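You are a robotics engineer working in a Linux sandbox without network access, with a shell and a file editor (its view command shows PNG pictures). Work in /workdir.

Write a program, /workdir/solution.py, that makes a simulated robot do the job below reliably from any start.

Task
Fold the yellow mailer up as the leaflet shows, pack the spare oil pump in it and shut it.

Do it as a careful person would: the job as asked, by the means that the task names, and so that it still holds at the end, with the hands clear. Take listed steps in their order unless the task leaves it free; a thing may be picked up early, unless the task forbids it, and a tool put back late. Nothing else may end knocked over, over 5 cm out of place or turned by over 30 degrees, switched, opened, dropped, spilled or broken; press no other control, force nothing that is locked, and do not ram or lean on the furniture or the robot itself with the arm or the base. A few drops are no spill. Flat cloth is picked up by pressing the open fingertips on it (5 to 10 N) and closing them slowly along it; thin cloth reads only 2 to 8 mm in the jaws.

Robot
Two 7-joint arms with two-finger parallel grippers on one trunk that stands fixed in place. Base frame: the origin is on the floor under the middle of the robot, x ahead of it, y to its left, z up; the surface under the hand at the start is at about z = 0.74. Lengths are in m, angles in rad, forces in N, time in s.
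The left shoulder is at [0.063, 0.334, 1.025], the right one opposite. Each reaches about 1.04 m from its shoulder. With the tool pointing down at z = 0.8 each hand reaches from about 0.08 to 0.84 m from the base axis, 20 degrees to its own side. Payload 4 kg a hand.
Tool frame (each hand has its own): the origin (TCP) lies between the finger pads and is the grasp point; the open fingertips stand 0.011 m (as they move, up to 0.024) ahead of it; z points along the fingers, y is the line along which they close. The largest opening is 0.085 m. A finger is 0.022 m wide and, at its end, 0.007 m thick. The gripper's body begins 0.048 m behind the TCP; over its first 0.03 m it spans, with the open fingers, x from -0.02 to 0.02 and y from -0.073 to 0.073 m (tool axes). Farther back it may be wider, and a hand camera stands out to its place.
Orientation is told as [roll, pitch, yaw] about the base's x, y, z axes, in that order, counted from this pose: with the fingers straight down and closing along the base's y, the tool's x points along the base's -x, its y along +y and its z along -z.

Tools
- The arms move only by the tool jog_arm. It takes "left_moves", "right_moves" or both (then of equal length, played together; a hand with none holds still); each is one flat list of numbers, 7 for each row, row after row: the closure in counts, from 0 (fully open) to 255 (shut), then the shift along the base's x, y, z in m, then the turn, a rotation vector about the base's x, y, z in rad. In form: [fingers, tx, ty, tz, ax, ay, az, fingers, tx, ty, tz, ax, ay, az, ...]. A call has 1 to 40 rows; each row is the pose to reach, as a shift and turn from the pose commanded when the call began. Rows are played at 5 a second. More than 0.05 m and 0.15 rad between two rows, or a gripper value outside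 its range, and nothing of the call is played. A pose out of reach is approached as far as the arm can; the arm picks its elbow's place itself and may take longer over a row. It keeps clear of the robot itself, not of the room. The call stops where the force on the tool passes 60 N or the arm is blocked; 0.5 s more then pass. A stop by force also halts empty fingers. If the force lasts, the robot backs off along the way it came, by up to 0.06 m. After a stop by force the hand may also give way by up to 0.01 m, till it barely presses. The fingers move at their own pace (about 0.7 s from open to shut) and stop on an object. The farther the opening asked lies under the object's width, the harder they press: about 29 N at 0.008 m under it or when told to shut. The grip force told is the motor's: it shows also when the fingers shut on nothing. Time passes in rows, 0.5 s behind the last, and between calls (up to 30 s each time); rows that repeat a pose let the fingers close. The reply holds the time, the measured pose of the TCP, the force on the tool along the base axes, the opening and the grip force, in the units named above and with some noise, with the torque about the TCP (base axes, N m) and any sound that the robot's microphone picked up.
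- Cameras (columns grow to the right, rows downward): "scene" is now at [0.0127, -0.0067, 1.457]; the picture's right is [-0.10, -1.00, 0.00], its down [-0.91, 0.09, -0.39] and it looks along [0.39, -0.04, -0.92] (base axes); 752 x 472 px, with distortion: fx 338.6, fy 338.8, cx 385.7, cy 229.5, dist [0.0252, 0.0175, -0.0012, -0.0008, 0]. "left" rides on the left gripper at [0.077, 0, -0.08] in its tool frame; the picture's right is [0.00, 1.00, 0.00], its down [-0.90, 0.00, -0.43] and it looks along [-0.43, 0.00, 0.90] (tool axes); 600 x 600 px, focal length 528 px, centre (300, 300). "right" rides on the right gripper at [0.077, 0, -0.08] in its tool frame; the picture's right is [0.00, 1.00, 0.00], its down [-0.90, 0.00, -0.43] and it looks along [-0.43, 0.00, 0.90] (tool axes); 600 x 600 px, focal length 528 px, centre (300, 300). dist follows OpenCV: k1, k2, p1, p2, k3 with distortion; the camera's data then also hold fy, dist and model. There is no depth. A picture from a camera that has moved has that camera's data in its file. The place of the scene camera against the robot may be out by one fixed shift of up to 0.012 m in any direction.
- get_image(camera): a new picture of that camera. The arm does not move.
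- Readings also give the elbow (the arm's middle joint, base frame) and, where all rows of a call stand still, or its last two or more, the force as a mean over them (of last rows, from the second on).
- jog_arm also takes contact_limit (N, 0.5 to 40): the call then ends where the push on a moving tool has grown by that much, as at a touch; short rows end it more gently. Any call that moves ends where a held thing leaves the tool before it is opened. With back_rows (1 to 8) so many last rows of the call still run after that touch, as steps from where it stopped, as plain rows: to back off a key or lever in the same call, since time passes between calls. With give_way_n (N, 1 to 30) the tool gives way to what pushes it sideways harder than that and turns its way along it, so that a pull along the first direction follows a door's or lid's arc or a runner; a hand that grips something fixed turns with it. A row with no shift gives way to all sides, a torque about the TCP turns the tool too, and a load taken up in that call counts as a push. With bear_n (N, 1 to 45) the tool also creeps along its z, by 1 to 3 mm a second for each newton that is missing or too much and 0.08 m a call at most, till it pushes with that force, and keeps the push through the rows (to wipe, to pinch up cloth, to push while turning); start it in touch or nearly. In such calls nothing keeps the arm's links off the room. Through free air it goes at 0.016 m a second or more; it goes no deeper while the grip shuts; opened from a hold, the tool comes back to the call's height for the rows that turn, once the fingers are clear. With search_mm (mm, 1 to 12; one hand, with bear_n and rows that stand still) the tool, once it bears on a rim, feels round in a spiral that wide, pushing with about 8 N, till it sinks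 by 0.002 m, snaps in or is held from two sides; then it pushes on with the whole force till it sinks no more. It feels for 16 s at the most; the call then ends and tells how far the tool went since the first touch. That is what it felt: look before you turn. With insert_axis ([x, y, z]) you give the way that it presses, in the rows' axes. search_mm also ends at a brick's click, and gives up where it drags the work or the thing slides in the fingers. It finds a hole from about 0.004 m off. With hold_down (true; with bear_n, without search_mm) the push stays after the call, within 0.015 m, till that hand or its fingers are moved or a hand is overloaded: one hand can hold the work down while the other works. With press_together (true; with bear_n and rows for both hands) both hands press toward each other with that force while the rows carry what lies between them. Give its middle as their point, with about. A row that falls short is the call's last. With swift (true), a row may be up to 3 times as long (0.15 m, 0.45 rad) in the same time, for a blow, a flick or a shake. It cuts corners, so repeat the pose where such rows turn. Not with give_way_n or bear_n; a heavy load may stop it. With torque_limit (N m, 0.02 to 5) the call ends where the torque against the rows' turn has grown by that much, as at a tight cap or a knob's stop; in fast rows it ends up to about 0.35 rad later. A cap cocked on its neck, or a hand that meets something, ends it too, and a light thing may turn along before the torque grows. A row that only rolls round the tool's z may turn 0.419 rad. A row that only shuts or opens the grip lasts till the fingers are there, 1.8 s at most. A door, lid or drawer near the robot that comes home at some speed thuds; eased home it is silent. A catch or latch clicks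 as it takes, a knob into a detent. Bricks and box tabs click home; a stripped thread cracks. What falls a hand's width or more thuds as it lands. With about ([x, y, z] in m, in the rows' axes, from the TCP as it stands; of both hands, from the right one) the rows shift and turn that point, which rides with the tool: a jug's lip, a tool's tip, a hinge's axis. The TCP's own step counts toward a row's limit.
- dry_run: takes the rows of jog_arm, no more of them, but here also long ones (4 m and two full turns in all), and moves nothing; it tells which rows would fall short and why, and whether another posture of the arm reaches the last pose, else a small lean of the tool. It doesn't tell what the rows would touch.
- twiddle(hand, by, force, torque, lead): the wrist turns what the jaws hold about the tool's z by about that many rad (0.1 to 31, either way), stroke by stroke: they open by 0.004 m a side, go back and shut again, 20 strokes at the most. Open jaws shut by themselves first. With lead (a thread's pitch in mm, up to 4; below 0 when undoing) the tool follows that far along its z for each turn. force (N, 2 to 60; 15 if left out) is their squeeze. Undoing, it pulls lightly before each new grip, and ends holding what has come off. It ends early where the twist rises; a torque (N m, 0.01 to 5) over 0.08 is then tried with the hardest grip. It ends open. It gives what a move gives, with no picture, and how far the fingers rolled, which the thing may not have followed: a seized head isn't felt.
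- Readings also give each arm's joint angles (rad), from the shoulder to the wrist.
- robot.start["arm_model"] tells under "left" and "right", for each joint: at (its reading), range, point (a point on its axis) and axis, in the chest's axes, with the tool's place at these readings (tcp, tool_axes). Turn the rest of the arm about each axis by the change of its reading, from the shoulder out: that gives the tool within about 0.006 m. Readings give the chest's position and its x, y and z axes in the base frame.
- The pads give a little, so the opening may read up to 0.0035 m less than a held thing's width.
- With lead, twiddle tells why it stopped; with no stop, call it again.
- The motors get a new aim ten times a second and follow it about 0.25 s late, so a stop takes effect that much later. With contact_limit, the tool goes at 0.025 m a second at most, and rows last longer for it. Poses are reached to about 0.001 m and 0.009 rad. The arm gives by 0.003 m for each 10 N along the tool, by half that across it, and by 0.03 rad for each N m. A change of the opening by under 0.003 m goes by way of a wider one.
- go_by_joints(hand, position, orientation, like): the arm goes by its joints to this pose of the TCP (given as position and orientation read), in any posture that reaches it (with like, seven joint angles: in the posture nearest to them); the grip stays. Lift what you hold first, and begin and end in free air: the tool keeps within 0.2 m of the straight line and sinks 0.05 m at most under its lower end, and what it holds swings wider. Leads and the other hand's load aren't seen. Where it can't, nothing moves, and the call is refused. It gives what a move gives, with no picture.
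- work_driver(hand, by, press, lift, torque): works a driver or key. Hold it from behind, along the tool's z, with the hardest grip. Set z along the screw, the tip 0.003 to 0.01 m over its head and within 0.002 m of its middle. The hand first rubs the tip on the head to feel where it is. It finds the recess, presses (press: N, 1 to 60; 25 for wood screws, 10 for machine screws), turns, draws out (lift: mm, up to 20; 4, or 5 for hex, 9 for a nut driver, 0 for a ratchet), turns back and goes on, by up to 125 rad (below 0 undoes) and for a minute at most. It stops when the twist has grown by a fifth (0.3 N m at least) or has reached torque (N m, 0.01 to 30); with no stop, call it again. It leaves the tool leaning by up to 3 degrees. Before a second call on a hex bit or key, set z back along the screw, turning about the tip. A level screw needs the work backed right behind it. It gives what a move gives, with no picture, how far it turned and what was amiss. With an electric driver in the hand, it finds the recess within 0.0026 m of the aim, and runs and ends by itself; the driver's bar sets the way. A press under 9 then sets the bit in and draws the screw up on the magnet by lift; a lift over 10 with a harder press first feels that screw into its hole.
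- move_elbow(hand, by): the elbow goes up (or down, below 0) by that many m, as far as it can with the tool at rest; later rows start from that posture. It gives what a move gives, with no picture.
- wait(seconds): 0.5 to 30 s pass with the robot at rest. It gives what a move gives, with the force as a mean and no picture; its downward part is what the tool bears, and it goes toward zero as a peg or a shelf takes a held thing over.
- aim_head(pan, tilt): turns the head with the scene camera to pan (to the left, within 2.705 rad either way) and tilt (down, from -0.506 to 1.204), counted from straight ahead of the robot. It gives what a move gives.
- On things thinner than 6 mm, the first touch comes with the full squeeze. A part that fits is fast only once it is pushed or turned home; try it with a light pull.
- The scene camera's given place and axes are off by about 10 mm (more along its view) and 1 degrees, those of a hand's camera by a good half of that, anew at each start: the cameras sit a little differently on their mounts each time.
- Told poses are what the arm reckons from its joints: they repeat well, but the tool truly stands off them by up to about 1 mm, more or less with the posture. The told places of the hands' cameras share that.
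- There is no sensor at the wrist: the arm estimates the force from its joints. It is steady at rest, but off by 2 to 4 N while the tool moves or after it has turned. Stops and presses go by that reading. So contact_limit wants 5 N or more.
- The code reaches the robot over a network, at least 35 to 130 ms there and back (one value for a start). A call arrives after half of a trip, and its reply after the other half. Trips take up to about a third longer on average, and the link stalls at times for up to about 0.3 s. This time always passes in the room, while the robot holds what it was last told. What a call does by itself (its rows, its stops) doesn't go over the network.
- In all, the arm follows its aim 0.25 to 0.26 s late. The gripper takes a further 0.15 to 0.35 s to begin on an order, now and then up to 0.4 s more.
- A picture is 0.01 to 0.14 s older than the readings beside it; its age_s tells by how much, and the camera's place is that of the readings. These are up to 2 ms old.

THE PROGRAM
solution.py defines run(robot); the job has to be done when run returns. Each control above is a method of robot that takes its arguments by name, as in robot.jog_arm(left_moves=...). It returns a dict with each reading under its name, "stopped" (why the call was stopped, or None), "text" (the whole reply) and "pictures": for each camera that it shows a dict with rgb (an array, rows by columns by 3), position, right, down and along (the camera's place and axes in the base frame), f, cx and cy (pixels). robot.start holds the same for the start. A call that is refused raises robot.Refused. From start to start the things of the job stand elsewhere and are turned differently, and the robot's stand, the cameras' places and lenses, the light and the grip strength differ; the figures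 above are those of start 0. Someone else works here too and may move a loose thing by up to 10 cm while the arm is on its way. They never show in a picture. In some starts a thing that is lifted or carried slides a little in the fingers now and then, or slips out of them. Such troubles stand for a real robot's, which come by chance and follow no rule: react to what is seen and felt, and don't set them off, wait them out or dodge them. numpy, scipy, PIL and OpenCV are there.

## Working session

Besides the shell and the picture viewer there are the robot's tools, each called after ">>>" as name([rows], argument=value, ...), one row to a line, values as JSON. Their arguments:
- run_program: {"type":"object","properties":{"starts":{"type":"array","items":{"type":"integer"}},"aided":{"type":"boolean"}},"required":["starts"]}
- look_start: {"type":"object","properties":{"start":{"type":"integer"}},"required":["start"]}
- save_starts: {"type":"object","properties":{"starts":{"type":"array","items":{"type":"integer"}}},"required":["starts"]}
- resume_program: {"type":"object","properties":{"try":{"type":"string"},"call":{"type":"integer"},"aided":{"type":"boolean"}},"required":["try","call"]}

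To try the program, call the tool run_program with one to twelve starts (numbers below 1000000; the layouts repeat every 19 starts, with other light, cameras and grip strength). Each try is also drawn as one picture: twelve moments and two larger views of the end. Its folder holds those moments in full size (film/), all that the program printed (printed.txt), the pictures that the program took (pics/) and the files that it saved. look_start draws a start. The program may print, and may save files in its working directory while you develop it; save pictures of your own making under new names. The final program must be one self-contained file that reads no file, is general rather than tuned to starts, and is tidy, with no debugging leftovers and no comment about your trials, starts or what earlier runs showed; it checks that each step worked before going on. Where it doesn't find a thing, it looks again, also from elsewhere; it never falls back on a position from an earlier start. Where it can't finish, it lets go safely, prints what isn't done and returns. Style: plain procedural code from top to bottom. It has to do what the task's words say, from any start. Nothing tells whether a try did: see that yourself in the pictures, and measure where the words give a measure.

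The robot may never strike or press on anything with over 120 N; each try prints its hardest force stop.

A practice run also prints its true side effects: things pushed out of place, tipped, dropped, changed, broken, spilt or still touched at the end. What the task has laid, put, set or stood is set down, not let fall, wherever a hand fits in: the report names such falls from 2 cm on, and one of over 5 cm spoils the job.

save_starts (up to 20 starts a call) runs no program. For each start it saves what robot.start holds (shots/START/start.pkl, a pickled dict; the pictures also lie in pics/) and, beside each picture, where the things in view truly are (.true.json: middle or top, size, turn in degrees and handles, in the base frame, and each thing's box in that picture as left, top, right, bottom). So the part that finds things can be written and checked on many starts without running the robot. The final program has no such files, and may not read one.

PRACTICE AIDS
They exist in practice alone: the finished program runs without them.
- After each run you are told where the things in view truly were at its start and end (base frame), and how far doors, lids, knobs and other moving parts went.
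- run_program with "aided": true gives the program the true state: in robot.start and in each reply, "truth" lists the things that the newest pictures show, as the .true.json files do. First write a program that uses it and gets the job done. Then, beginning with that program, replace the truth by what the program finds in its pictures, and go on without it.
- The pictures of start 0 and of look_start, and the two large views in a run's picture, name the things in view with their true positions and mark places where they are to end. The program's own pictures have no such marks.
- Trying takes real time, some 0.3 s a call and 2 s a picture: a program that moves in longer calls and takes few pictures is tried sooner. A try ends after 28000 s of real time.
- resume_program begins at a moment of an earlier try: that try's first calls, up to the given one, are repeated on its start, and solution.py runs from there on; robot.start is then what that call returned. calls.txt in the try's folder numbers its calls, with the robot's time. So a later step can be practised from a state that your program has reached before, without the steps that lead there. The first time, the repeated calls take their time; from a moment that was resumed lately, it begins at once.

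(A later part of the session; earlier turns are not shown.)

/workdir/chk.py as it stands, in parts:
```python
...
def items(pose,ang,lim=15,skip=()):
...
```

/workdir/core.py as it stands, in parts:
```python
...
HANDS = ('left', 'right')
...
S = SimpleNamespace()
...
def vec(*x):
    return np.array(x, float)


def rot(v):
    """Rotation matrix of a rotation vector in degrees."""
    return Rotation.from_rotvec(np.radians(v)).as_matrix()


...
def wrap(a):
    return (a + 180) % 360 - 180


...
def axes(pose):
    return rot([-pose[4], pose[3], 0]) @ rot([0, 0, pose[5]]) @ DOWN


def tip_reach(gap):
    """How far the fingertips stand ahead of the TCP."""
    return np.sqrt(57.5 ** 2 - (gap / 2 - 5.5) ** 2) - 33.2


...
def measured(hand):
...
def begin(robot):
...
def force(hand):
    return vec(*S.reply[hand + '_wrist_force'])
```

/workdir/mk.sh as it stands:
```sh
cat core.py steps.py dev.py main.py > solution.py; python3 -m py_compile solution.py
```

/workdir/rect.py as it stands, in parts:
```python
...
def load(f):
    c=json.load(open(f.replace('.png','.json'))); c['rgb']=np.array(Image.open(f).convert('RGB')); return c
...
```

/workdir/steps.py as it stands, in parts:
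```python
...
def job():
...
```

```bash
cd /workdir && sed -n 331,700p steps.py
```

```text
    if not 1.5 < measured('left')[6] < 6:
        raise Failed('the fingers missed the tuck flap')
    let_go('right')
    hold = on_card(14, -30, (-34, -15), 0)
    go({'right': [up(S.pose['right'], 40), up(hold, 65)]})
    press({'right': hold}, 28)
    go({'left': [grip(a, 164 + min(8, a / 2)) for a in np.arange(5, 111, 5)]})
    wait(8)
    log('pulled')  #D
    go({'left': [grip(a, 164) for a in np.arange(105, 64, -5)]})
    loose = opened(S.pose['left'], 50)
    go({'left': loose}, hold=3)
    go({'left': drawn_back(loose, 50)})
    let_go('right')
    expect({'back': 60, 'lid': 1.5, 'tuck': 20})


def set_back_wall():
    """Pushes the back wall far past upright, so that it springs back to about upright."""
    def behind(angle, off=0, v=-65):
        point = vec(56.5, v, 1.5) + 43 * vec(cos(angle), 0, sin(angle)) + (1.5 + off) * vec(sin(angle), 0, -cos(angle))
        return at(point, (np.interp(angle, [55, 90, 150], [54, 22, 0]), 0), 180, 0, (-11, 0, 0))
    S.mirror = 1
    hold_down('right', (-10, -170, (-20, -22), 135), 32, 120)
    locate('right')
    first = min(55, S.angles['back'] - 3)
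    swing('left', up(behind(first, 8, 200), 100))
    go({'left': [behind(first, 8, 200), behind(first, 8)]}, 15)
    go({'left': [behind(a) for a in np.linspace(first + 4, 159, 21)]})
    log('159')  #D
    wait(9)
    go({'left': [behind(a) for a in np.arange(150, 69, -5)]})
    go({'left': S.pose['left'] + 60 * vec(cos(S.frame[2]), sin(S.frame[2]), 0.5, 0, 0, 0, 0)})
    let_go('right')
    expect({'back': 86})


# ---------------------------------------------------------------- ears and side walls

def hold_base(holder):
    hold_down(holder, (-6, -20, (-6, -8), 0), 26, 240)


def ear_pose(end, angle, off=0):
    """Shut fingertips behind the back (end 1) or front (end -1) ear at this angle."""
    normal = vec(end * cos(angle), sin(angle), 0)
    point = vec(57.5 * end, 85, np.interp(angle, [30, 150], [20, 11])) + 35 * vec(-end * sin(angle), cos(angle), 0)
    steps = [20, 40, 60, 120, 150]
    lean = np.interp(angle, steps, [0, -20, -20, -20, -22]), np.interp(angle, steps, [45, 35, 25, 25, 30])
    return against(point + (1.5 + off) * normal, normal, lean if end > 0 else (np.interp(angle, [60, 150], [0, 10]), 27), 0)


def fold_ears(hand):
    holder = work_with(hand)
    hold_base(holder)
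    arrive(hand, drawn_back(ear_pose(1, -20, 8), 200))
    for end, name in ((1, 'back ear'), (-1, 'front ear')):
        if S.angles[f'{hand} {name}'] > 60:
            continue
        start = ear_pose(end, -20, 8)
        go({hand: [raised(S.pose[hand], 130), raised(drawn_back(start, 70), 130), drawn_back(start, 70)]}, 40, 8)
        go({hand: [start] + [ear_pose(end, a) for a in np.arange(-10, 151, 10)]}, 15)
        log('150')  #D
        wait(7)
        go({hand: [ear_pose(end, a) for a in np.arange(140, 69, -10)] + [drawn_back(ear_pose(end, 70), 70)]})
        expect({f'{hand} {name}': 87, name.split()[0]: 83})
    let_go(holder)


def square_ends(hand):
    """Folding the ears leaves the end walls leaning out; a nudge stands them up again."""
    def front(u):
        return against((u, 55, 42), (-1, 0, 0), (-20, 20), 0)

    def back(u):
        return against((u, 45, 198), (1, 0, 0), (10, 20), 0)
    arrive(hand, raised(back(110), 270))
    go({hand: [back(110), back(36)]}, 10, hold=8)
    go({hand: [back(80), up(back(80), 50), raised(front(-75), 270), front(-75)]}, 30)
    go({hand: front(-54)}, 4, hold=8)
    go({hand: [front(-75), raised(front(-75), 200)]}, 20)
    log('square')  #D
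    expect({'front': 88, 'back': 88})


def on_inner_wall(outer, top, inner, d, lean, off=0):
    """Shut fingertips on the inner wall, d from its crease, with the side's three creases at these angles."""
    point = vec(-4, 88.5, 1.5)
    for length, slope in zip((55.2, 6.3, d), np.cumsum((outer, top, inner))):
        point += length * vec(0, cos(slope), sin(slope))
    normal = vec(0, sin(slope), -cos(slope))
    return against(point + (1.5 + off) * normal, normal, (-4, lean), 0)


def leading(v, z, lean, gap):
    """Pose with the inner finger's outer edge at (v, z), over the middle of a side wall."""
    return at((-4, v, z), (-4, lean), 0, gap, (0, -gap / 2 - 6.5, 0))


def roll_side(hand):
    """Stands the side up and bends its top over, so that it springs back to a roof shape."""
    def carry(angle):
        return flap_pose((0, 88.5), 90, 90 * cos(angle), 1.5 + 90 * sin(angle), 25, 0, np.interp(angle, [25, 70], [52, 30]))
    crease = (0, 150), 90
    swing(hand, flap_pose(*crease, 60, 200, 6, 0, 52))
    flick_up(hand, *crease, 54, 0)
    go({hand: [flap_pose(*crease, 67, 30, 25, 0, 52), flap_pose(*crease, 60, 3.5, 25, 0, 52)]}, 10)
    go({hand: [under_flap(*crease, 54, 0, a) for a in np.arange(17, 63, 5)] + [carry(a) for a in np.arange(30, 106, 5)]})
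    log('arc')  #D
    go({hand: [carry(a) for a in np.arange(95, 54, -10)]}, 12)
    go({hand: [drawn_back(S.pose[hand], 35), leading(180, 110, 35, 0), on_inner_wall(49, 2, 17, 10, 35, 25)]}, 15)
    go({hand: [on_inner_wall(a, 5, 20, 10, 35) for a in np.arange(49, 90, 5)]})
    go({hand: [on_inner_wall(91, t, 30, 14, np.interp(t, [15, 100], [25, 0])) for t in (15, 45, 75, 90, 105)]}, 3, hold=2)
    log('top')  #D
    back = [on_inner_wall(*a, 14, 20) for a in np.linspace((91, 95, 30), (52, 48, 17), 6)]
    go({hand: back + [on_inner_wall(52, 48, 17, 14, 25, 10)]}, 10)
    log('roof')  #D


def pinch_side(hand):
    """Gathers the roof between the jaws, which swings the inner wall down, and presses its tabs into their slots."""
    holder = other(hand)
    gather = (125, 90, 25, 60), (100, 85, 25, 60), (80, 80, 25, 60), (60, 70, 25, 60), (44, 58, 25, 60), (43, 55, 25, 46)
    for p in gather:
        go({hand: leading(*p)}, 6)
    log('gather')  #D
    let_go(holder)
    go({holder: up(S.pose[holder], 200) + vec(0, 60 * S.mirror, 0, 0, 0, 0, 0)}, 40)
    for p in (42, 42, 17, 44), (47, 29, 8, 37), (59, 21, 0, 24), (68, 19, 0, 15), (72, 18, 0, 11):
        go({hand: leading(*p)}, 4, 4, hold=1)
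        log(str(p[:2]))  #D
    go({hand: opened(S.pose[hand], 0)}, hold=3)
    print('gap', measured(hand)[6])  #D
    go({hand: up(S.pose[hand], -12)}, 4, hold=2)
    log('pressed')  #D
    go({hand: opened(up(S.pose[hand], 12), 70)}, hold=3)
    go({hand: up(S.pose[hand], 70)})


def seat_side(hand):
    """Presses the ridge of a side wall home; tells whether the fingertip found it at its full height."""
    def ridge(z):
        return at((-4, 80, z), (-4, 0), 0)
    go({hand: ridge(85)}, hold=3)
    go({hand: [ridge(62), ridge(42)]}, 5, hold=3)
    height = measured(hand)[2] - tip_reach(0)
    log('seat %.1f' % height)  #D
    go({hand: ridge(110)})
    return 53 < height < 60


def fold_side(hand):
    holder = work_with(hand)
    hold_base(holder)
    if hand == 'right':
        square_ends(hand)
    roll_side(hand)
    pinch_side(hand)
    seat_side(hand)
    expect({f'{hand} outer': 89.5, f'{hand} top': 93, f'{hand} inner': 87, 'front': 86.5, 'back': 86.5})


# ---------------------------------------------------------------- packing and shutting

def pack_pump():
    locate()
    yaw = take_pump(S.frame[2] + 90)

    def over(u, v, z):
        return at((u, v, z), (-5, 0), yaw, 34)
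    carry_pump([up(S.pose['right'], 25), over(-25, 230, 34), over(-25, 175, 90)])
    locate()
    carry_pump([over(-25, 175, 90), over(-25, 0, 90), over(-5, 0, 80), over(1, 0, 60), over(1, 0, 30)])
    set_pump_down(over(1, 0, 12), 44)


def pump_inside():
    swing('right', at((-25, 0, 230), (-10, 0), 270))
    pump = see_pump(look('right')[0])
    home()
    if pump is None:
        return False
    ends = [vec(*(pump - S.frame)[:2], 0) + way * vec(cos(pump[2]), sin(pump[2]), 0) for way in (-55, 55)]
    print('pump ends', np.round(ends @ rot([0, 0, S.frame[2]])), true_pump(), np.round(pump))  #D
    return bool((abs(ends @ rot([0, 0, S.frame[2]]))[:, :2] < (32, 74)).all())


def on_lid(slope, s, v=0):
    """Point of the lid, s from its crease, when it stands at this slope (90 upright, 180 shut)."""
    return vec(np.interp(slope, [90, 110], [59.9, 56.5]) + s * cos(slope), v, 56.5 + s * sin(slope))


def fold_wing(hand):
    """One hand steadies the lid by its tuck flap while the other folds a wing."""
    def grip(gap):
        return at(on_lid(87, 109, -30) + 28 * vec(cos(100), 0, sin(100)), (-9, -30), 92.4, gap)

    def behind(angle, off=0):
        normal = vec(cos(angle), sin(angle), 0)
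        point = on_lid(87, 66, 77) + 33 * vec(-sin(angle), cos(angle), 0) + (1.5 + off) * normal
        return against(point, normal, (np.interp(angle, [0, 60, 150], [10, 0, -22]), 30), 0)
    holder = work_with(hand)
    arrive(holder, drawn_back(grip(0), 110))
    go({holder: [drawn_back(grip(70), 60), grip(70)]}, 15)
    go({holder: grip(0)}, hold=3)
    log('grip')  #D
    if not 1.5 < measured(holder)[6] < 6:
        raise Failed('the fingers missed the tuck flap')
    swing(hand, drawn_back(behind(-30, 10), 140))
    go({hand: [behind(-30, 10)] + [behind(a) for a in np.arange(-22, 159, 10)]})
    log('158')  #D
    wait(7)
    go({hand: [behind(a) for a in np.arange(150, 69, -10)] + [drawn_back(behind(70), 140)]})
    go({holder: grip(50)}, hold=2)
    go({holder: drawn_back(grip(50), 90)})
    expect({f'{hand} wing': 88})


def fold_tuck():
    """Presses down on the tuck flap's edge, along the lid, so that only the flap's crease gives."""
    def on_edge(angle):
        way = vec(cos(87 + angle), 0, sin(87 + angle))
        edge = on_lid(87, 109) + 50 * way + 1.5 * vec(way[2], 0, -way[0])
        return at(edge) if angle <= 93 else at(edge - 10 * way, off=(-10, 0, 0))
    S.mirror = 1
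    arrive('right', up(on_edge(13), 70))
    go({'right': up(on_edge(13), 6)}, hold=1)
    go({'right': [on_edge(a) for a in np.arange(17, 123, 5)]}, 4)
    log('122')  #D
    wait(7)
    go({'right': [on_edge(a) for a in np.arange(120, 59, -10)] + [up(on_edge(60), 60)]})
    expect({'tuck': 70})


def shut_lid():
    """One hand backs the box; the other, astride the lid's corner, brings it down and steers the tuck flap in."""
    def backstop(off):
        return against((-60 - off, 72, 25), (-1, 0, 0), (-12, 35), 270)

    def astride(slope, s, lean, gap, off=0):
        point = on_lid(slope, s, 15) + (1.5 + off) * vec(sin(slope), 0, -cos(slope))
        return at(point, (lean, 0), 90, gap, (0, -gap / 2, 0))
    S.mirror = 1
    arrive('right', drawn_back(backstop(12), 120))
    go({'right': [backstop(12), backstop(0)]}, 15)
    start = astride(87, 90, 0, 85, 16)
    swing('left', up(start, 110))
    go({'left': [up(start, 60), start]}, 15)
    go({'left': [astride(a, 95, 0, 85) for a in np.arange(92, 137, 4)]}, 10)
    log('136')  #D
    go({'left': astride(136, 96, 0, 52)}, hold=2)
    for p in (140, 83, -7), (146, 73, -11), (153, 66, -14), (160, 61, -16), (165, 59, -16):
        go({'left': astride(*p, 52)}, 3)
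        log(str(p))  #D
    go({'left': [astride(168, 62, -12, 70), astride(173, 62, -6, 85), astride(180, 62, 0, 85), astride(188, 62, 0, 85)]}, 2, hold=2)
    log('shut')  #D
    go({'left': [astride(170, 62, 0, 85), up(astride(170, 62, 0, 85), 60)], 'right': [backstop(12), drawn_back(backstop(12), 120)]}, 10)
    expect({'back': 91, 'lid': 91, 'tuck': 88})


# ---------------------------------------------------------------- the job

FLAT_HEADING, BOX_HEADING = 60, 180


def folded(least):
    """Whether the scene camera shows these creases folded at least so far."""
    view = locate()[0]
    measure_folds(view, {name: range(0, 101, 5) for name in least})
    print('folds', {name: round(S.angles[name]) for name in least})  #D
    return all(S.angles[name] >= angle for name, angle in least.items())


def carry_out(what, step, done, heading=None, tries=3):
    """Repeats a step until it is seen to have worked, first bringing the mailer back if it has strayed."""
    for _ in range(tries):
        stage(what)  #D
        try:
            if heading is not None and not at_spot(heading, 36):
                put_in_place(heading)
            step()
        except Failed as trouble:
            print(f'{what}: {trouble}')
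            withdraw()
        home()
        log('end')  #D
        if done():
            return
    raise Failed(f'"{what}" did not work')


def put_in_place(heading):
    def in_place():
        locate()
        return at_spot(heading)
    if S.angles['front'] > 60:
        carry_out('turn the box', lambda: turn_box(heading), in_place)
    elif not in_place():
        carry_out('slide the blank', slide_blank, in_place, tries=6)


def job():
    yield find_blank
    yield choose_spot
    yield lambda: carry_out('move the pump aside', park_pump, lambda: pump_in_the_way() is None)
    yield lambda: put_in_place(FLAT_HEADING)
    yield calibrate
    yield lambda: carry_out('fold the front wall', fold_front_wall, lambda: folded({'front': 70}), FLAT_HEADING)
    yield lambda: carry_out('raise the back wall', raise_back_wall, lambda: folded({'back': 40}), FLAT_HEADING)
    yield lambda: carry_out('set the back wall', set_back_wall, lambda: folded({'back': 75}), FLAT_HEADING)
    for hand in ('right', 'left'):
        yield lambda: carry_out(f'fold the {hand} ears', lambda: fold_ears(hand), lambda: folded({f'{hand} back ear': 45, f'{hand} front ear': 45}), BOX_HEADING)
    for hand in ('right', 'left'):
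        yield lambda: carry_out(f'fold the {hand} side', lambda: fold_side(hand), lambda: folded({f'{hand} outer': 75}), BOX_HEADING, 1)
    yield lambda: carry_out('pack the pump', pack_pump, pump_inside, BOX_HEADING)
    for hand in ('right', 'left'):
        yield lambda: carry_out(f'fold the {hand} wing', lambda: fold_wing(hand), lambda: folded({f'{hand} wing': 60}), BOX_HEADING)
    yield lambda: carry_out('fold the tuck flap', fold_tuck, lambda: folded({'tuck': 55}), BOX_HEADING)
    yield lambda: carry_out('shut the lid', shut_lid, lambda: folded({'lid': 85}), BOX_HEADING, 1)
```

```bash
cd /workdir && cat dev.py main.py
```

```text
# ---- dev
TR = {}; LAST = {}
_note = note
def note(r):
    for t in r.get('truth', []): TR[t['name'].replace('yellow mailer ', '')] = t
    if r.get('stopped'): print('   STOPPED', r['stopped'])
    if 'left_position' in r:
        extra = [(k, v) for k, v in r.items() if k.split('_')[0] not in HANDS and 'joints allow' not in k and k not in ('text', 'truth', 'pictures', 'arm_model', 'stopped', 'clock', 'chest position', 'chest axes', 'head pan, tilt') and 'mean' not in k]
        if extra: print('   TEXT', extra)
    return _note(r)
def short(n): return ''.join(w[0] for w in n.split()) if n != 'lid' else 'lid'
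def cur_truth(): return {t['name'].replace('yellow mailer ', ''): t for t in S.reply.get('truth', [])}
def tip_of(h, off=(0, 0, 0)):
    p = measured(h); q = p[:3] + axes(p) @ (vec(*off) + vec(0, 0, tip_reach(p[6]))) - vec(*S.frame[:2], 0)
    return np.round(rot([0, 0, -S.frame[2]]) @ q, 1).tolist()
def fm(h): return np.round(rot([0, 0, -S.frame[2]]) @ force(h)).astype(int).tolist()
def log(tag=''):
    cur = cur_truth()
    s = ' '.join('%s=%.0f' % (short(n), t['now']) for n, t in sorted(cur.items()) if 'now' in t and abs(t['now'] - LAST.get(n, 0)) > 0.7)
    LAST.update({n: t['now'] for n, t in cur.items() if 'now' in t and abs(t['now'] - LAST.get(n, 0)) > 0.7})
    m = cur.get('yellow mailer'); f = true_frame()
    d = f is not None and np.round([*(rot([0, 0, -S.frame[2]])[:2, :2] @ (f[:2] - S.frame[:2])), wrap(f[2] - S.frame[2])], 1).tolist()
    print('%-8s t=%.0f' % (tag, S.reply['clock']), s, '| d', d, 'tilt', m and m['tilt'], '| L', fm('left'), 'R', fm('right'))
def true_frame():
    T = cur_truth()
    if 'yellow mailer' not in T: return None
    m = T['yellow mailer']; c = [m['centre']]; ang = [m['yaw'] + 90]
    P = {n: vec(*T[n]['pivot']) for n in ('left outer wall', 'right outer wall', 'front wall', 'back wall') if n in T}
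    for a, b in (('left outer wall', 'right outer wall'), ('front wall', 'back wall')):
        if a in P and b in P: c.append((P[a] + P[b]) / 2)
    for a, b in (('left inner wall', 'right inner wall'), ('left wall top', 'right wall top'), ('left outer wall', 'right outer wall')):
        if a in T and b in T:
            d = vec(*T[a]['pivot']) - vec(*T[b]['pivot']); ang.append(np.degrees(np.arctan2(-d[0], d[1])))
    return vec(*1000 * np.mean(c, 0)[:2], ang[0] + np.mean([wrap(a - ang[0]) for a in ang]))
def pic(c): return note(S.robot.get_image(camera=c))
def locate():
    pic('scene'); S.frame = true_frame(); print('frame', np.round(S.frame, 1))
    S.angles = {short(n): t['now'] for n, t in cur_truth().items() if 'now' in t}
def joints(): print('   J', S.reply['left_joint angles'], S.reply['right_joint angles'], 'elbows', S.reply['left_elbow'], S.reply['right_elbow'])
def run(robot):
    begin(robot)
    try: main()
    except Exception:
        import traceback; print(traceback.format_exc()[-700:]); joints(); log('exc')
    finally: print('\n' * 3000)
_move = move
def move(ways, *a, **k):
    ok = _move(ways, *a, **k)
    for h in ways:
        d = measured(h) - S.pose[h]
        if np.linalg.norm(d[3:6]) > 2.5 or np.linalg.norm(d[:3]) > 4 + 1.2 * np.linalg.norm(force(h)):
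            print('   DRIFT', h, np.round(d, 1), np.round(S.pose[h], 1), S.reply[h + '_joint angles'])
    return ok
def find_pump():
    pic('right'); pic('scene'); t = TR['spare oil pump']; print('pump', t['centre'], t['yaw'])
    return 1000 * t['centre'][0], 1000 * t['centre'][1], t['yaw']
def main():
    locate(); S.pose['left'][6]=S.pose['right'][6]=0
    log('start'); shut_lid(); home(); pic('scene')
```

```bash
cd /workdir && ls runs | tail -3; ls runs/041; head -12 runs/041/calls.txt | cut -c1-150; tail -3 runs/041/calls.txt | cut -c1-150; cat vt.py; cat mont.py; python3 - <<'E'
import json
d=json.load(open([__import__('glob').glob('shots/0/pics/*scene*.true.json')][0][0]))
print(json.dumps(d)[:1800])
E
```

```text
039_start0
040_start0
041_start0
import glob,json,time,sys
exec(open('core.py').read()); exec(open('vision.py').read())
from rect import load
from PIL import Image
def reset(frame=(450,130,0),**ang):
    S.table=740.; S.frame=vec(*frame); S.mounts=np.zeros(18); S.angles={n:0. for n in PANELS}; S.angles.update(ang)
def rp(f):
    cam=f.split('_')[-1][:-4]; c=load(f); v=read_picture(cam,c); v.rgb=c['rgb']; return v
def draw(v,z=1):
    if v.camera=='scene': im=np.dstack([v.card*160+v.red*250+v.grey*90,v.card*140+v.grey*90+v.table*40,v.table*120+v.grey*90]).astype(np.uint8)
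    else: im=(v.rgb*0.8).astype(np.uint8)
    im=cv2.resize(im,None,fx=z,fy=z,interpolation=cv2.INTER_NEAREST)
    st=numbers(); m=silhouette(v,st,z); im[(m>0)&(cv2.erode(m,np.ones((3,3)))==0)]=(255,255,255)
    idx,seen,n,d=match(v,st,3)
    for p,e in zip(seen,d):
        x,y=np.round(z*(p+.5)-.5).astype(int)
        if 0<=y<im.shape[0] and 0<=x<im.shape[1]: im[y,x]=(0,255,0) if e<(2 if v.camera=='scene' else 1) else (255,0,0)
    return im
def show(ims,cols=3,out='v/a.png'):
    h=max(i.shape[0] for i in ims); w=max(i.shape[1] for i in ims); M=np.zeros((h*((len(ims)+cols-1)//cols),w*min(cols,len(ims)),3),np.uint8)
    for j,i in enumerate(ims): M[j//cols*h:j//cols*h+i.shape[0],j%cols*w:j%cols*w+i.shape[1]]=i
    Image.fromarray(M).save(out)
def truth(k):
    T={}
    for f in glob.glob(f'shots/{k}/pics/*.true.json'):
        for t in json.load(open(f))['things']: T[t['name']]=t
    return T
import sys
from PIL import Image
def mont(out,files,cols=3,rot=0,scale=1):
    ims=[Image.open(f).convert('RGB') for f in files]
    if rot: ims=[i.rotate(rot) for i in ims]
    if scale!=1: ims=[i.resize((int(i.width*scale),int(i.height*scale)),Image.LANCZOS) for i in ims]
    w=max(i.width for i in ims);h=max(i.height for i in ims)
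    M=Image.new('RGB',(w*min(cols,len(ims)),h*((len(ims)+cols-1)//cols)))
    for j,im in enumerate(ims): M.paste(im,((j%cols)*w,(j//cols)*h))
    M.save(out)
if __name__=='__main__':
    mont(sys.argv[1],sys.argv[5:],int(sys.argv[2]),int(sys.argv[3]),float(sys.argv[4]))
{"time_s": 0.0, "things": [{"name": "yellow mailer", "centre": [0.459, 0.181, 0.741], "size": [0.176, 0.113, 0.003], "yaw": -92.0, "tilt": 0, "foot_top_z": [0.74, 0.743], "box": [243, 160, 319, 206]}, {"name": "spare oil pump", "centre": [0.448, -0.183, 0.757], "size": [0.11, 0.034, 0.034], "yaw": 137.0, "tilt": 0, "foot_top_z": [0.74, 0.774], "box": [415, 149, 449, 190]}, {"name": "yellow mailer inside", "top": [0.463, 0.181, 0.743], "size": [0.132, 0.086], "yaw": -92.0}, {"name": "yellow mailer left inner wall", "centre": [0.466, 0.358, 0.741], "handles": [[0.467, 0.378, 0.741]], "moves": "turns", "axis": [1.0, -0.04, 0.0], "pivot": [0.465, 0.331, 0.741], "now": 0.0, "shut_open": [90.0, 0.0], "box": [191, 166, 221, 206]}, {"name": "yellow mailer left wall top", "centre": [0.465, 0.328, 0.741], "moves": "turns", "axis": [1.0, -0.04, 0.0], "pivot": [0.465, 0.325, 0.741], "now": 0.0, "shut_open": [90.0, 0.0], "box": [215, 166, 224, 206]}, {"name": "yellow mailer left outer wall", "centre": [0.464, 0.297, 0.741], "moves": "turns", "axis": [1.0, -0.04, 0.0], "pivot": [0.462, 0.27, 0.741], "now": -0.0, "shut_open": [90.0, 0.0], "box": [218, 164, 247, 207]}, {"name": "yellow mailer right inner wall", "centre": [0.451, 0.004, 0.741], "handles": [[0.45, -0.015, 0.741]], "moves": "turns", "axis": [-1.0, 0.04, 0.0], "pivot": [0.452, 0.031, 0.741], "now": 0.0, "shut_open": [90.0, 0.0], "box": [344, 160, 369, 199]}, {"name": "yellow mailer left back ear", "centre": [0.546, 0.287, 0.741], "handles": [[0.543, 0.307,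 0.741]], "moves": "turns", "axis": [1.0, -0.04, 0.0], "pivot": [0.547, 0.263, 0.741], "now": 0.0, "shut_open": [90.0, 0.0], "box": [226, 146, 250, 165]}, {"name": "yellow mailer right wall top", "centre": [0.452, 0.035, 0.741], "moves": "turns", "axis": [-1.0, 0.04, 0.0]ls: cannot access 'runs/041': No such file or directory
head: cannot open 'runs/041/calls.txt' for reading: No such file or directory
tail: cannot open 'runs/041/calls.txt' for reading: No such file or directory
```

```bash
cd /workdir && R=runs/041_start0; ls $R $R/pics | head -30; head -12 $R/calls.txt | cut -c1-150; tail -3 $R/calls.txt | cut -c1-150; du -sh runs; df -h . | tail -1
```

```text
runs/041_start0:
calls.txt
film
film.png
pics
printed.txt
solution.py

runs/041_start0/pics:
387_scene.json
387_scene.png
388_scene.json
388_scene.png
389_scene.json
389_scene.png
417_scene.json
417_scene.png
1 1.4 s aim_head
2 7.1 s jog_arm
3 8.6 s jog_arm
4 8.7 s get_image
5 11.7 s jog_arm
6 12.9 s jog_arm
7 14.5 s jog_arm
8 21.5 s jog_arm
9 22.9 s jog_arm
10 23.0 s get_image
11 25.6 s jog_arm
12 26.8 s jog_arm
353 766.8 s go_by_joints
354 771.1 s go_by_joints
355 771.2 s get_image
258M	runs
/dev/vda        252G  1.7G   80G   3% /
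```

```bash
cd /workdir && cat > dev.py <<'E'


# ---- dev
import json, time
TR = {}; LAST = {}; CALLS = [0]; CUR = [0]; NEW = [{}]
class Proxy:
    def __init__(s, r): s.r = r; s.start = r.start; s.Refused = r.Refused
    def __getattr__(s, n):
        f = getattr(s.r, n)
        def call(**k):
            CALLS[0] += 1
            r = f(**k)
            if 'truth' in r:
                NEW[0] = {t['name'].replace('yellow mailer ', ''): t for t in r['truth']}; TR.update(NEW[0])
            if r.get('stopped'): print('   STOPPED #%d' % CALLS[0], r['stopped'])
            if 'left_position' in r:
                extra = [(k, v) for k, v in r.items() if k.split('_')[0] not in HANDS and 'joints allow' not in k and k not in ('text', 'truth', 'pictures', 'arm_model', 'stopped', 'clock', 'chest position', 'chest axes', 'head pan, tilt') and 'mean' not in k]
                if extra: print('   TEXT #%d' % CALLS[0], extra)
            return r
        return call
def short(n): return ''.join(w[0] for w in n.split()) if n != 'lid' else 'lid'
def tip_of(h, off=(0, 0, 0)):
    p = measured(h); q = p[:3] + axes(p) @ (vec(*off) + vec(0, 0, tip_reach(p[6]))) - vec(*S.frame[:2], 0)
    return np.round(rot([0, 0, -S.frame[2]]) @ q, 1).tolist()
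def fm(h): return np.round(rot([0, 0, -S.frame[2]]) @ force(h)).astype(int).tolist()
def frame_error():
    f = true_frame()
    return f is not None and np.round([*(rot([0, 0, -S.frame[2]])[:2, :2] @ (f[:2] - S.frame[:2])), wrap(f[2] - S.frame[2])], 1).tolist()
def log(tag=''):
    cur = NEW[0]
    s = ' '.join('%s=%.0f' % (short(n), t['now']) for n, t in sorted(cur.items()) if 'now' in t and abs(t['now'] - LAST.get(n, 0)) > 0.7)
    LAST.update({n: t['now'] for n, t in cur.items() if 'now' in t and abs(t['now'] - LAST.get(n, 0)) > 0.7})
    m = cur.get('yellow mailer')
    print(' %-8s #%d t=%.0f' % (tag, CALLS[0], S.reply['clock']), s, '| d', frame_error(), 'tilt %s' % m['tilt'] if m and m['tilt'] else '', '| L', fm('left'), 'R', fm('right'))
def true_frame():
    T = NEW[0]
    if 'yellow mailer' not in T: return None
    m = T['yellow mailer']; c = [m['centre']]; ang = [m['yaw'] + 90]
    P = {n: vec(*T[n]['pivot']) for n in ('left outer wall', 'right outer wall', 'front wall', 'back wall') if n in T}
    for a, b in (('left outer wall', 'right outer wall'), ('front wall', 'back wall')):
        if a in P and b in P: c.append((P[a] + P[b]) / 2)
    for a, b in (('left inner wall', 'right inner wall'), ('left wall top', 'right wall top'), ('left outer wall', 'right outer wall')):
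        if a in T and b in T:
            d = vec(*T[a]['pivot']) - vec(*T[b]['pivot']); ang.append(np.degrees(np.arctan2(-d[0], d[1])))
    return vec(*1000 * np.mean(c, 0)[:2], ang[0] + np.mean([wrap(a - ang[0]) for a in ang]))
def true_pump():
    t = TR.get('spare oil pump')
    return t and ([round(1000 * x) for x in t['centre']], t['yaw'], t['tilt'])
def pic(c): return S.robot.get_image(camera=c)
_fit = fit
def fit(views, *a):
    t = time.process_time(); q = _fit(views, *a)
    print('   fit #%d' % CALLS[0], ''.join(v.camera[0] for v in views), 'q=%.2f' % q, np.round(S.frame, 1), 'err', frame_error(), 'doubt', np.round(S.doubt, 1), 'z %.1f' % S.table, 'cpu %.1f' % (time.process_time() - t))
    return q
def stage(what): print('== %s  #%d t=%.0f' % (what, CALLS[0], S.reply['clock']))
def dump():
    d = {k: np.round(getattr(S, k), 3).tolist() for k in ('frame', 'mounts', 'table', 'spot', 'behind', 'right_end', 'mirror') if hasattr(S, k)}
    d['angles'] = {k: round(float(a), 1) for k, a in S.angles.items() if a}; d['pose'] = {h: np.round(S.pose[h], 2).tolist() for h in HANDS}
    print('STATE', CUR[0], CALLS[0], json.dumps(d))
def restore(call, d):
    CALLS[0] = call
    for k, v in d.items():
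        if k == 'angles': S.angles.update(v)
        elif k == 'pose': S.pose = {h: vec(*p) for h, p in v.items()}
        else: setattr(S, k, vec(*v) if isinstance(v, list) else v)
def joints(): print('   J', S.reply['left_joint angles'], S.reply['right_joint angles'], 'elbows', S.reply['left_elbow'], S.reply['right_elbow'])
def run(robot):
    begin(Proxy(robot))
    try:
        if RESUME: restore(*RESUME)
        for CUR[0], step in enumerate(job()):
            if FIRST <= CUR[0] <= FINAL: dump(); step()
        CUR[0] = FINAL + 1; dump()
        print('DONE', S.reply['clock'])
    except Exception:
        import traceback; print(traceback.format_exc()[-700:]); joints(); log('exc')
    finally: print('\n' * 3000)
_move = move
def move(ways, *a, **k):
    ok = _move(ways, *a, **k)
    for h in ways:
        d = measured(h) - S.pose[h]
        if np.linalg.norm(d[3:6]) > 2.5 or np.linalg.norm(d[:3]) > 4 + 1.2 * np.linalg.norm(force(h)):
            print('   DRIFT #%d' % CALLS[0], h, np.round(d, 1), np.round(S.pose[h], 1), S.reply[h + '_joint angles'])
    return ok
E
cat > mk.py <<'E'
"""mk.py [first final [run]] builds the dev program; mk.py final builds the clean one."""
import sys, glob, json, py_compile, re
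a = sys.argv[1:]
parts = ''.join(open(f).read() for f in ('core.py', 'vision.py', 'steps.py'))
if a == ['final']:
    text = ''.join(l for l in parts.splitlines(True) if not l.rstrip().endswith('#D')) + open('run.py').read()
else:
    first, final = (int(a[0]), int(a[1])) if a else (0, 99)
    resume = None
    if len(a) > 2:
        R = glob.glob('runs/%03d_*' % int(a[2]))[0]
        for l in open(R + '/printed.txt'):
            if l.startswith('STATE %d ' % first):
                _, _, call, d = l.split(' ', 3); resume = int(call), json.loads(d)
        print('try', R[5:], 'call', resume[0])
    text = parts + open('dev.py').read() + 'FIRST, FINAL, RESUME = %r, %r, %r\n' % (first, final, resume) + open('main.py').read()
open('solution.py', 'w').write(text); py_compile.compile('solution.py', doraise=True)
E
: > main.py; rm mk.sh
cat > pr.sh <<'E'
# pr.sh [run number] : the prints of a run
if [ -n "$1" ]; then R=$(ls -d runs/$(printf %03d $1)_*); else R=$(ls -d runs/* | tail -1); fi; echo $R; grep -v '^$' $R/printed.txt | sed 's/^\(STATE [0-9]* [0-9]*\).*/\1/' | cut -c1-${W:-190}
E
sed -i 's/^    S.doubt = .*/&  #D/' vision.py
python3 mk.py 0 7; grep -n 'doubt' vision.py
```

```text
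192:    S.doubt = np.sqrt(np.diag(np.linalg.inv(slopes.T @ slopes)))[:3]  #D
```

>>> run_program(starts=[0], aided=true)

```text
start 0: the program ran to its end; ended at 318 s after 127 calls; force stops 0; side effects: none; picture: runs/042_start0/film.png
truly, at the start (base frame, m): yellow mailer middle [0.459, 0.181, 0.741], turned -92.0 degrees; spare oil pump middle [0.448, -0.183, 0.757], turned 137.0 degrees; yellow mailer inside top [0.463, 0.181, 0.743], turned -92.0 degrees; yellow mailer left inner wall middle [0.466, 0.358, 0.741], turned to 0.0 degrees (shut 90.0, open 0.0); yellow mailer left wall top middle [0.465, 0.328, 0.741], turned to 0.0 degrees (shut 90.0, open 0.0); yellow mailer left outer wall middle [0.464, 0.297, 0.741], turned to -0.0 degrees (shut 90.0, open 0.0); yellow mailer right inner wall middle [0.451, 0.004, 0.741], turned to 0.0 degrees (shut 90.0, open 0.0); yellow mailer left back ear middle [0.546, 0.287, 0.741], turned to 0.0 degrees (shut 90.0, open 0.0); yellow mailer right wall top middle [0.452, 0.035, 0.741], turned to 0.0 degrees (shut 90.0, open 0.0); yellow mailer left front ear middle [0.381, 0.295, 0.741], turned to -0.0 degrees (shut 90.0, open 0.0); yellow mailer left lid wing middle [0.63, 0.271, 0.741], turned to 0.0 degrees (shut 90.0, open 0.0); yellow mailer right back ear middle [0.537, 0.068, 0.741], turned to 0.0 degrees (shut 90.0, open 0.0); yellow mailer right outer wall middle [0.454, 0.065, 0.741], turned to -0.0 degrees (shut 90.0, open 0.0); yellow mailer back wall middle [0.543, 0.178, 0.741], turned to -0.0 degrees (shut 90.0, open 0.0); yellow mailer right lid wing middle [0.622, 0.077, 0.741], turned to 0.0 degrees (shut 90.0, open 0.0); yellow mailer front wall middle [0.375, 0.185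, 0.741], turned to 0.0 degrees (shut 90.0, open 0.0)
truly, at the end (base frame, m): yellow mailer middle [0.451, 0.141, 0.742], turned -36.0 degrees; spare oil pump middle [0.454, -0.19, 0.757], turned -179.0 degrees; yellow mailer inside top [0.453, 0.145, 0.743], turned -36.0 degrees; yellow mailer left lid wing middle [0.408, 0.248, 0.853], turned to 0.1 degrees (shut 90.0, open 0.0); yellow mailer tuck flap middle [0.485, 0.188, 0.929], turned to 14.4 degrees (shut 90.0, open 0.0); yellow mailer lid middle [0.487, 0.191, 0.851], turned to 1.3 degrees (shut 90.0, open 0.0); yellow mailer left back ear middle [0.399, 0.257, 0.767], turned to -11.8 degrees (shut 90.0, open 0.0); yellow mailer back wall middle [0.485, 0.188, 0.769], turned to 86.8 degrees (shut 90.0, open 0.0); yellow mailer right lid wing middle [0.565, 0.134, 0.853], turned to 0.3 degrees (shut 90.0, open 0.0); yellow mailer left wall top middle [0.332, 0.228, 0.742], turned to -0.0 degrees (shut 90.0, open 0.0); yellow mailer left inner wall middle [0.307, 0.245, 0.742], turned to -0.0 degrees (shut 90.0, open 0.0); yellow mailer left outer wall middle [0.357, 0.21, 0.742], turned to 0.0 degrees (shut 90.0, open 0.0); yellow mailer right front ear middle [0.501, 0.026, 0.767], turned to -14.3 degrees (shut 90.0, open 0.0); yellow mailer left front ear middle [0.325, 0.154, 0.767], turned to -14.3 degrees (shut 90.0, open 0.0); yellow mailer front wall middle [0.417, 0.095, 0.769], turned to 87.2 degrees (shut 90.0, open 0.0); yellow mailer right back ear middle [0.576, 0.128, 0.767], turned to -11.8 degrees (shut 90.0, open 0.0)
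truly, parts that move: yellow mailer left inner wall turns from 90 (shut) to 0 (open) degrees: 0 at the start, 0 to 0 on the way, -0 at the end; yellow mailer left wall top turns from 90 (shut) to 0 (open) degrees: 0 at the start, 0 to 0 on the way, -0 at the end; yellow mailer left outer wall turns from 90 (shut) to 0 (open) degrees: -0 at the start, -0 to 0.5 on the way, 0 at the end; yellow mailer right inner wall turns from 90 (shut) to 0 (open) degrees: 0 at the start, 0 to 0.9 on the way, 0.7 at the end; yellow mailer left back ear turns from 90 (shut) to 0 (open) degrees: 0 at the start, -27.6 to 0.3 on the way, -11.8 at the end; yellow mailer right wall top turns from 90 (shut) to 0 (open) degrees: 0 at the start, -0.9 to 0 on the way, -0.8 at the end; yellow mailer left front ear turns from 90 (shut) to 0 (open) degrees: -0 at the start, -30.6 to 0.1 on the way, -14.3 at the end; yellow mailer left lid wing turns from 90 (shut) to 0 (open) degrees: 0 at the start, 0 to 0.1 on the way, 0.1 at the end
```

```bash
cd /workdir && sh pr.sh
```

```text
runs/042_start0
STATE 0 0
   fit #5 s q=0.95 [461.9 200.  358.6] err [-2.8, -18.8, -0.9] doubt [7.8 8.2 0.9] z 740.0 cpu 0.2
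   fit #7 l q=0.62 [459.  180.9 358. ] err [-0.3, 0.4, -0.3] doubt [0.1 0.1 0. ] z 740.0 cpu 0.2
   fit #9 ls q=0.78 [459.6 180.5 358. ] err [-1.0, 0.8, -0.3] doubt [0.1 0.1 0. ] z 740.0 cpu 0.3
STATE 1 9
   fit #10 s q=0.95 [459.6 180.5 358. ] err [-0.9, 0.8, -0.3] doubt [0.1 0.1 0. ] z 740.0 cpu 0.2
room 323.44022509090104 751.1383983512972 -456.9991241476855 [450. 130.]
STATE 2 10
== move the pump aside  #10 t=34
pump [ 457. -191.  -45.] [ 448. -176.  318.] ([448, -183, 757], 137.0, 0)
   STOPPED #18 stopped in row 6 (right hand): the force on the tool changed by as much as was asked; the commanded pose now lies on the row's line, as far along as the tool got
   TEXT #18 [('stopped in row 6 (right hand)', "the force on the tool changed by as much as was asked; the commanded pose now lies on the row's line, as far along as the tool got")]
 down     #18 t=47  | d [-0.8, 0.7, -0.3]  | L [-1, 2, 4] R [0, -1, -2]
[-0.4 -0.2  0.9  0.1 -0.1 -0.2  0.1] stopped in row 6 (right hand): the force on the tool changed by as much as was asked; the commanded pose now lies on the row's line, as far along as the 
 end      #22 t=54  | d [-0.9, 0.8, -0.3]  | L [-1, 3, 3] R [0, 0, -2]
STATE 3 23
   fit #24 s q=0.96 [459.6 180.5 358. ] err [-1.0, 0.8, -0.3] doubt [0.1 0.1 0. ] z 740.0 cpu 0.1
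== slide the blank  #24 t=54
 end      #34 t=80  | d [-13.1, -43.0, 56.0]  | L [0, 4, 4] R [2, 1, -2]
   fit #35 s q=0.10 [452.9 190.6 359.2] err [-7.2, -52.7, 54.7] doubt [0.9 0.5 0.3] z 740.0 cpu 0.2
   fit #35 s q=0.96 [446.3 136.9  54.4] err [0.1, 1.8, -0.4] doubt [0.1 0.1 0. ] z 740.0 cpu 0.2
STATE 4 35
   fit #52 lllrrrs q=0.87 [445.3 139.   53.9] err [-1.0, -0.4, 0.1] doubt [0.1 0.1 0.1] z 740.3 cpu 2.4
STATE 5 52
== fold the front wall  #52 t=133
   fit #55 sl q=0.86 [445.3 138.9  53.9] err [-0.9, -0.2, 0.0] doubt [0.1 0.1 0.1] z 740.3 cpu 0.3
   fit #62 sr q=0.88 [445.4 139.1  53.9] err [-1.1, -0.5, 0.1] doubt [0.2 0.1 0.1] z 740.3 cpu 0.3
 flick    #64 t=152 fw=48 | d [-0.8, -0.9, 0.1]  | L [9, 8, 31] R [-9, -2, 6]
 rest     #65 t=154 fw=20 | d [-0.7, -1.0, 0.1]  | L [4, 7, 32] R [2, -2, -2]
 157      #67 t=163 fw=144 lfe=-19 rfe=-19 | d [-0.6, -1.1, -0.0]  | L [4, 6, 30] R [-8, -1, 11]
 end      #74 t=189 fw=87 lfe=-14 rfe=-14 | d [-0.4, -1.4, 0.1]  | L [3, 4, 3] R [2, -3, -1]
   fit #75 s q=0.95 [446.7 139.2  53.8] err [-1.2, -0.3, 0.0] doubt [0.2 0.1 0.1] z 740.3 cpu 0.2
folds {'front': 86}
STATE 6 75
== raise the back wall  #75 t=189
   fit #78 sr q=0.96 [446.3 139.   53.9] err [-0.8, -0.6, 0.0] doubt [0.2 0.1 0. ] z 740.3 cpu 0.3
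   fit #86 sl q=0.94 [448.5 141.2  53.8] err [-1.1, -0.5, 0.2] doubt [0.1 0.1 0. ] z 740.3 cpu 0.4
 flick    #88 t=213 tf=20 | d [3.1, -0.8, 0.1]  | L [3, 2, 4] R [-9, -7, 23]
 rest     #89 t=215  | d [3.1, -0.8, 0.1]  | L [1, 3, 3] R [2, -6, 21]
 grip     #92 t=222 tf=66 | d [2.3, -1.2, 0.3]  | L [8, 3, 4] R [0, -6, 22]
 pulled   #99 t=245 bw=105 lid=4 tf=-5 | d [2.4, -0.5, 0.2] tilt 2 | L [9, -1, -12] R [-5, -4, 33]
 end      #106 t=268 bw=56 lid=1 tf=14 | d [0.9, -1.1, 0.2]  | L [3, 3, 3] R [2, 0, -1]
   fit #107 s q=0.94 [450.9 142.5  53.8] err [-1.5, -0.0, 0.2] doubt [0.2 0.2 0.1] z 740.3 cpu 0.2
folds {'back': 55}
STATE 7 107
== set the back wall  #107 t=268
   fit #110 sr q=0.89 [449.5 142.9  53.8] err [-1.0, -1.4, 0.2] doubt [0.1 0.1 0. ] z 740.3 cpu 0.4
   fit #116 sr q=0.94 [450.2 144.3  53.9] err [-2.0, -1.5, 0.1] doubt [0.1 0.1 0. ] z 740.3 cpu 0.4
 159      #119 t=293 bw=141 lbe=-6 rbe=-6 riw=1 rwt=-1 | d [-1.7, -2.1, 0.3]  | L [9, 6, 19] R [-10, 2, 30]
 end      #126 t=318 bw=87 lbe=-12 rbe=-12 | d [-1.9, -2.5, 0.1]  | L [1, 3, 5] R [2, -2, -1]
   fit #127 s q=0.87 [450.9 142.5  54. ] err [-1.0, -0.9, -0.0] doubt [0.2 0.2 0.1] z 740.3 cpu 0.2
folds {'back': 87}
STATE 8 127
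DONE 317.5
```

```bash
cd /workdir && python3 mk.py 8 99 42
```

```text
try 042_start0 call 127
```

>>> resume_program(try="042_start0", call=127, aided=true)

```text
start 0: the program ran to its end; ended at 564 s after 106 calls; force stops 0; side effects: none; picture: runs/043_start0/film.png
truly, at the start (base frame, m): yellow mailer middle [0.459, 0.181, 0.741], turned -92.0 degrees; spare oil pump middle [0.448, -0.183, 0.757], turned 137.0 degrees; yellow mailer inside top [0.463, 0.181, 0.743], turned -92.0 degrees; yellow mailer left inner wall middle [0.466, 0.358, 0.741], turned to 0.0 degrees (shut 90.0, open 0.0); yellow mailer left wall top middle [0.465, 0.328, 0.741], turned to 0.0 degrees (shut 90.0, open 0.0); yellow mailer left outer wall middle [0.464, 0.297, 0.741], turned to -0.0 degrees (shut 90.0, open 0.0); yellow mailer right inner wall middle [0.451, 0.004, 0.741], turned to 0.0 degrees (shut 90.0, open 0.0); yellow mailer left back ear middle [0.546, 0.287, 0.741], turned to 0.0 degrees (shut 90.0, open 0.0); yellow mailer right wall top middle [0.452, 0.035, 0.741], turned to 0.0 degrees (shut 90.0, open 0.0); yellow mailer left front ear middle [0.381, 0.295, 0.741], turned to -0.0 degrees (shut 90.0, open 0.0); yellow mailer left lid wing middle [0.63, 0.271, 0.741], turned to 0.0 degrees (shut 90.0, open 0.0); yellow mailer right back ear middle [0.537, 0.068, 0.741], turned to 0.0 degrees (shut 90.0, open 0.0); yellow mailer right outer wall middle [0.454, 0.065, 0.741], turned to -0.0 degrees (shut 90.0, open 0.0); yellow mailer back wall middle [0.543, 0.178, 0.741], turned to -0.0 degrees (shut 90.0, open 0.0); yellow mailer right lid wing middle [0.622, 0.077, 0.741], turned to 0.0 degrees (shut 90.0, open 0.0); yellow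 mailer front wall middle [0.375, 0.185, 0.741], turned to 0.0 degrees (shut 90.0, open 0.0)
truly, at the end (base frame, m): yellow mailer middle [0.455, 0.133, 0.741], turned 90.0 degrees; spare oil pump middle [0.454, -0.19, 0.757], turned -179.0 degrees; yellow mailer inside top [0.451, 0.133, 0.743], turned 90.0 degrees; yellow mailer right lid wing middle [0.391, 0.23, 0.852], turned to 0.3 degrees (shut 90.0, open 0.0); yellow mailer tuck flap middle [0.392, 0.133, 0.929], turned to 14.0 degrees (shut 90.0, open 0.0); yellow mailer right inner wall middle [0.456, 0.31, 0.742], turned to 0.6 degrees (shut 90.0, open 0.0); yellow mailer left lid wing middle [0.39, 0.036, 0.852], turned to 0.1 degrees (shut 90.0, open 0.0); yellow mailer right wall top middle [0.455, 0.28, 0.742], turned to -0.5 degrees (shut 90.0, open 0.0); yellow mailer right back ear middle [0.421, 0.219, 0.769], turned to 87.3 degrees (shut 90.0, open 0.0); yellow mailer lid middle [0.391, 0.133, 0.851], turned to 0.8 degrees (shut 90.0, open 0.0); yellow mailer right front ear middle [0.488, 0.219, 0.769], turned to 87.8 degrees (shut 90.0, open 0.0); yellow mailer right outer wall middle [0.455, 0.249, 0.742], turned to 0.4 degrees (shut 90.0, open 0.0); yellow mailer left wall top middle [0.454, 0.01, 0.787], turned to 53.9 degrees (shut 90.0, open 0.0); yellow mailer left inner wall middle [0.454, 0.035, 0.804], turned to 46.0 degrees (shut 90.0, open 0.0); yellow mailer left outer wall middle [0.454, 0.027, 0.763], turned to 50.1 degrees (shut 90.0, open 0.0); yellow mailer left back ear middle [0.42, 0.048, 0.769], turned to 88.5 degrees (shut 90.0, open 0.0)
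truly, parts that move: yellow mailer left inner wall turns from 90 (shut) to 0 (open) degrees: 0 at the start, 0 to 83.8 on the way, 46 at the end; yellow mailer left wall top turns from 90 (shut) to 0 (open) degrees: 0 at the start, -0.1 to 98 on the way, 53.9 at the end; yellow mailer left outer wall turns from 90 (shut) to 0 (open) degrees: -0 at the start, -0.1 to 90.5 on the way, 50.1 at the end; yellow mailer right inner wall turns from 90 (shut) to 0 (open) degrees: 0 at the start, 0 to 0.9 on the way, 0.6 at the end; yellow mailer left back ear turns from 90 (shut) to 0 (open) degrees: 0 at the start, -26.9 to 150.7 on the way, 88.5 at the end; yellow mailer right wall top turns from 90 (shut) to 0 (open) degrees: 0 at the start, -0.8 to 0 on the way, -0.5 at the end; yellow mailer left front ear turns from 90 (shut) to 0 (open) degrees: -0 at the start, -30.5 to 147.1 on the way, 86.5 at the end; yellow mailer left lid wing turns from 90 (shut) to 0 (open) degrees: 0 at the start, 0 to 0.1 on the way, 0.1 at the end
```

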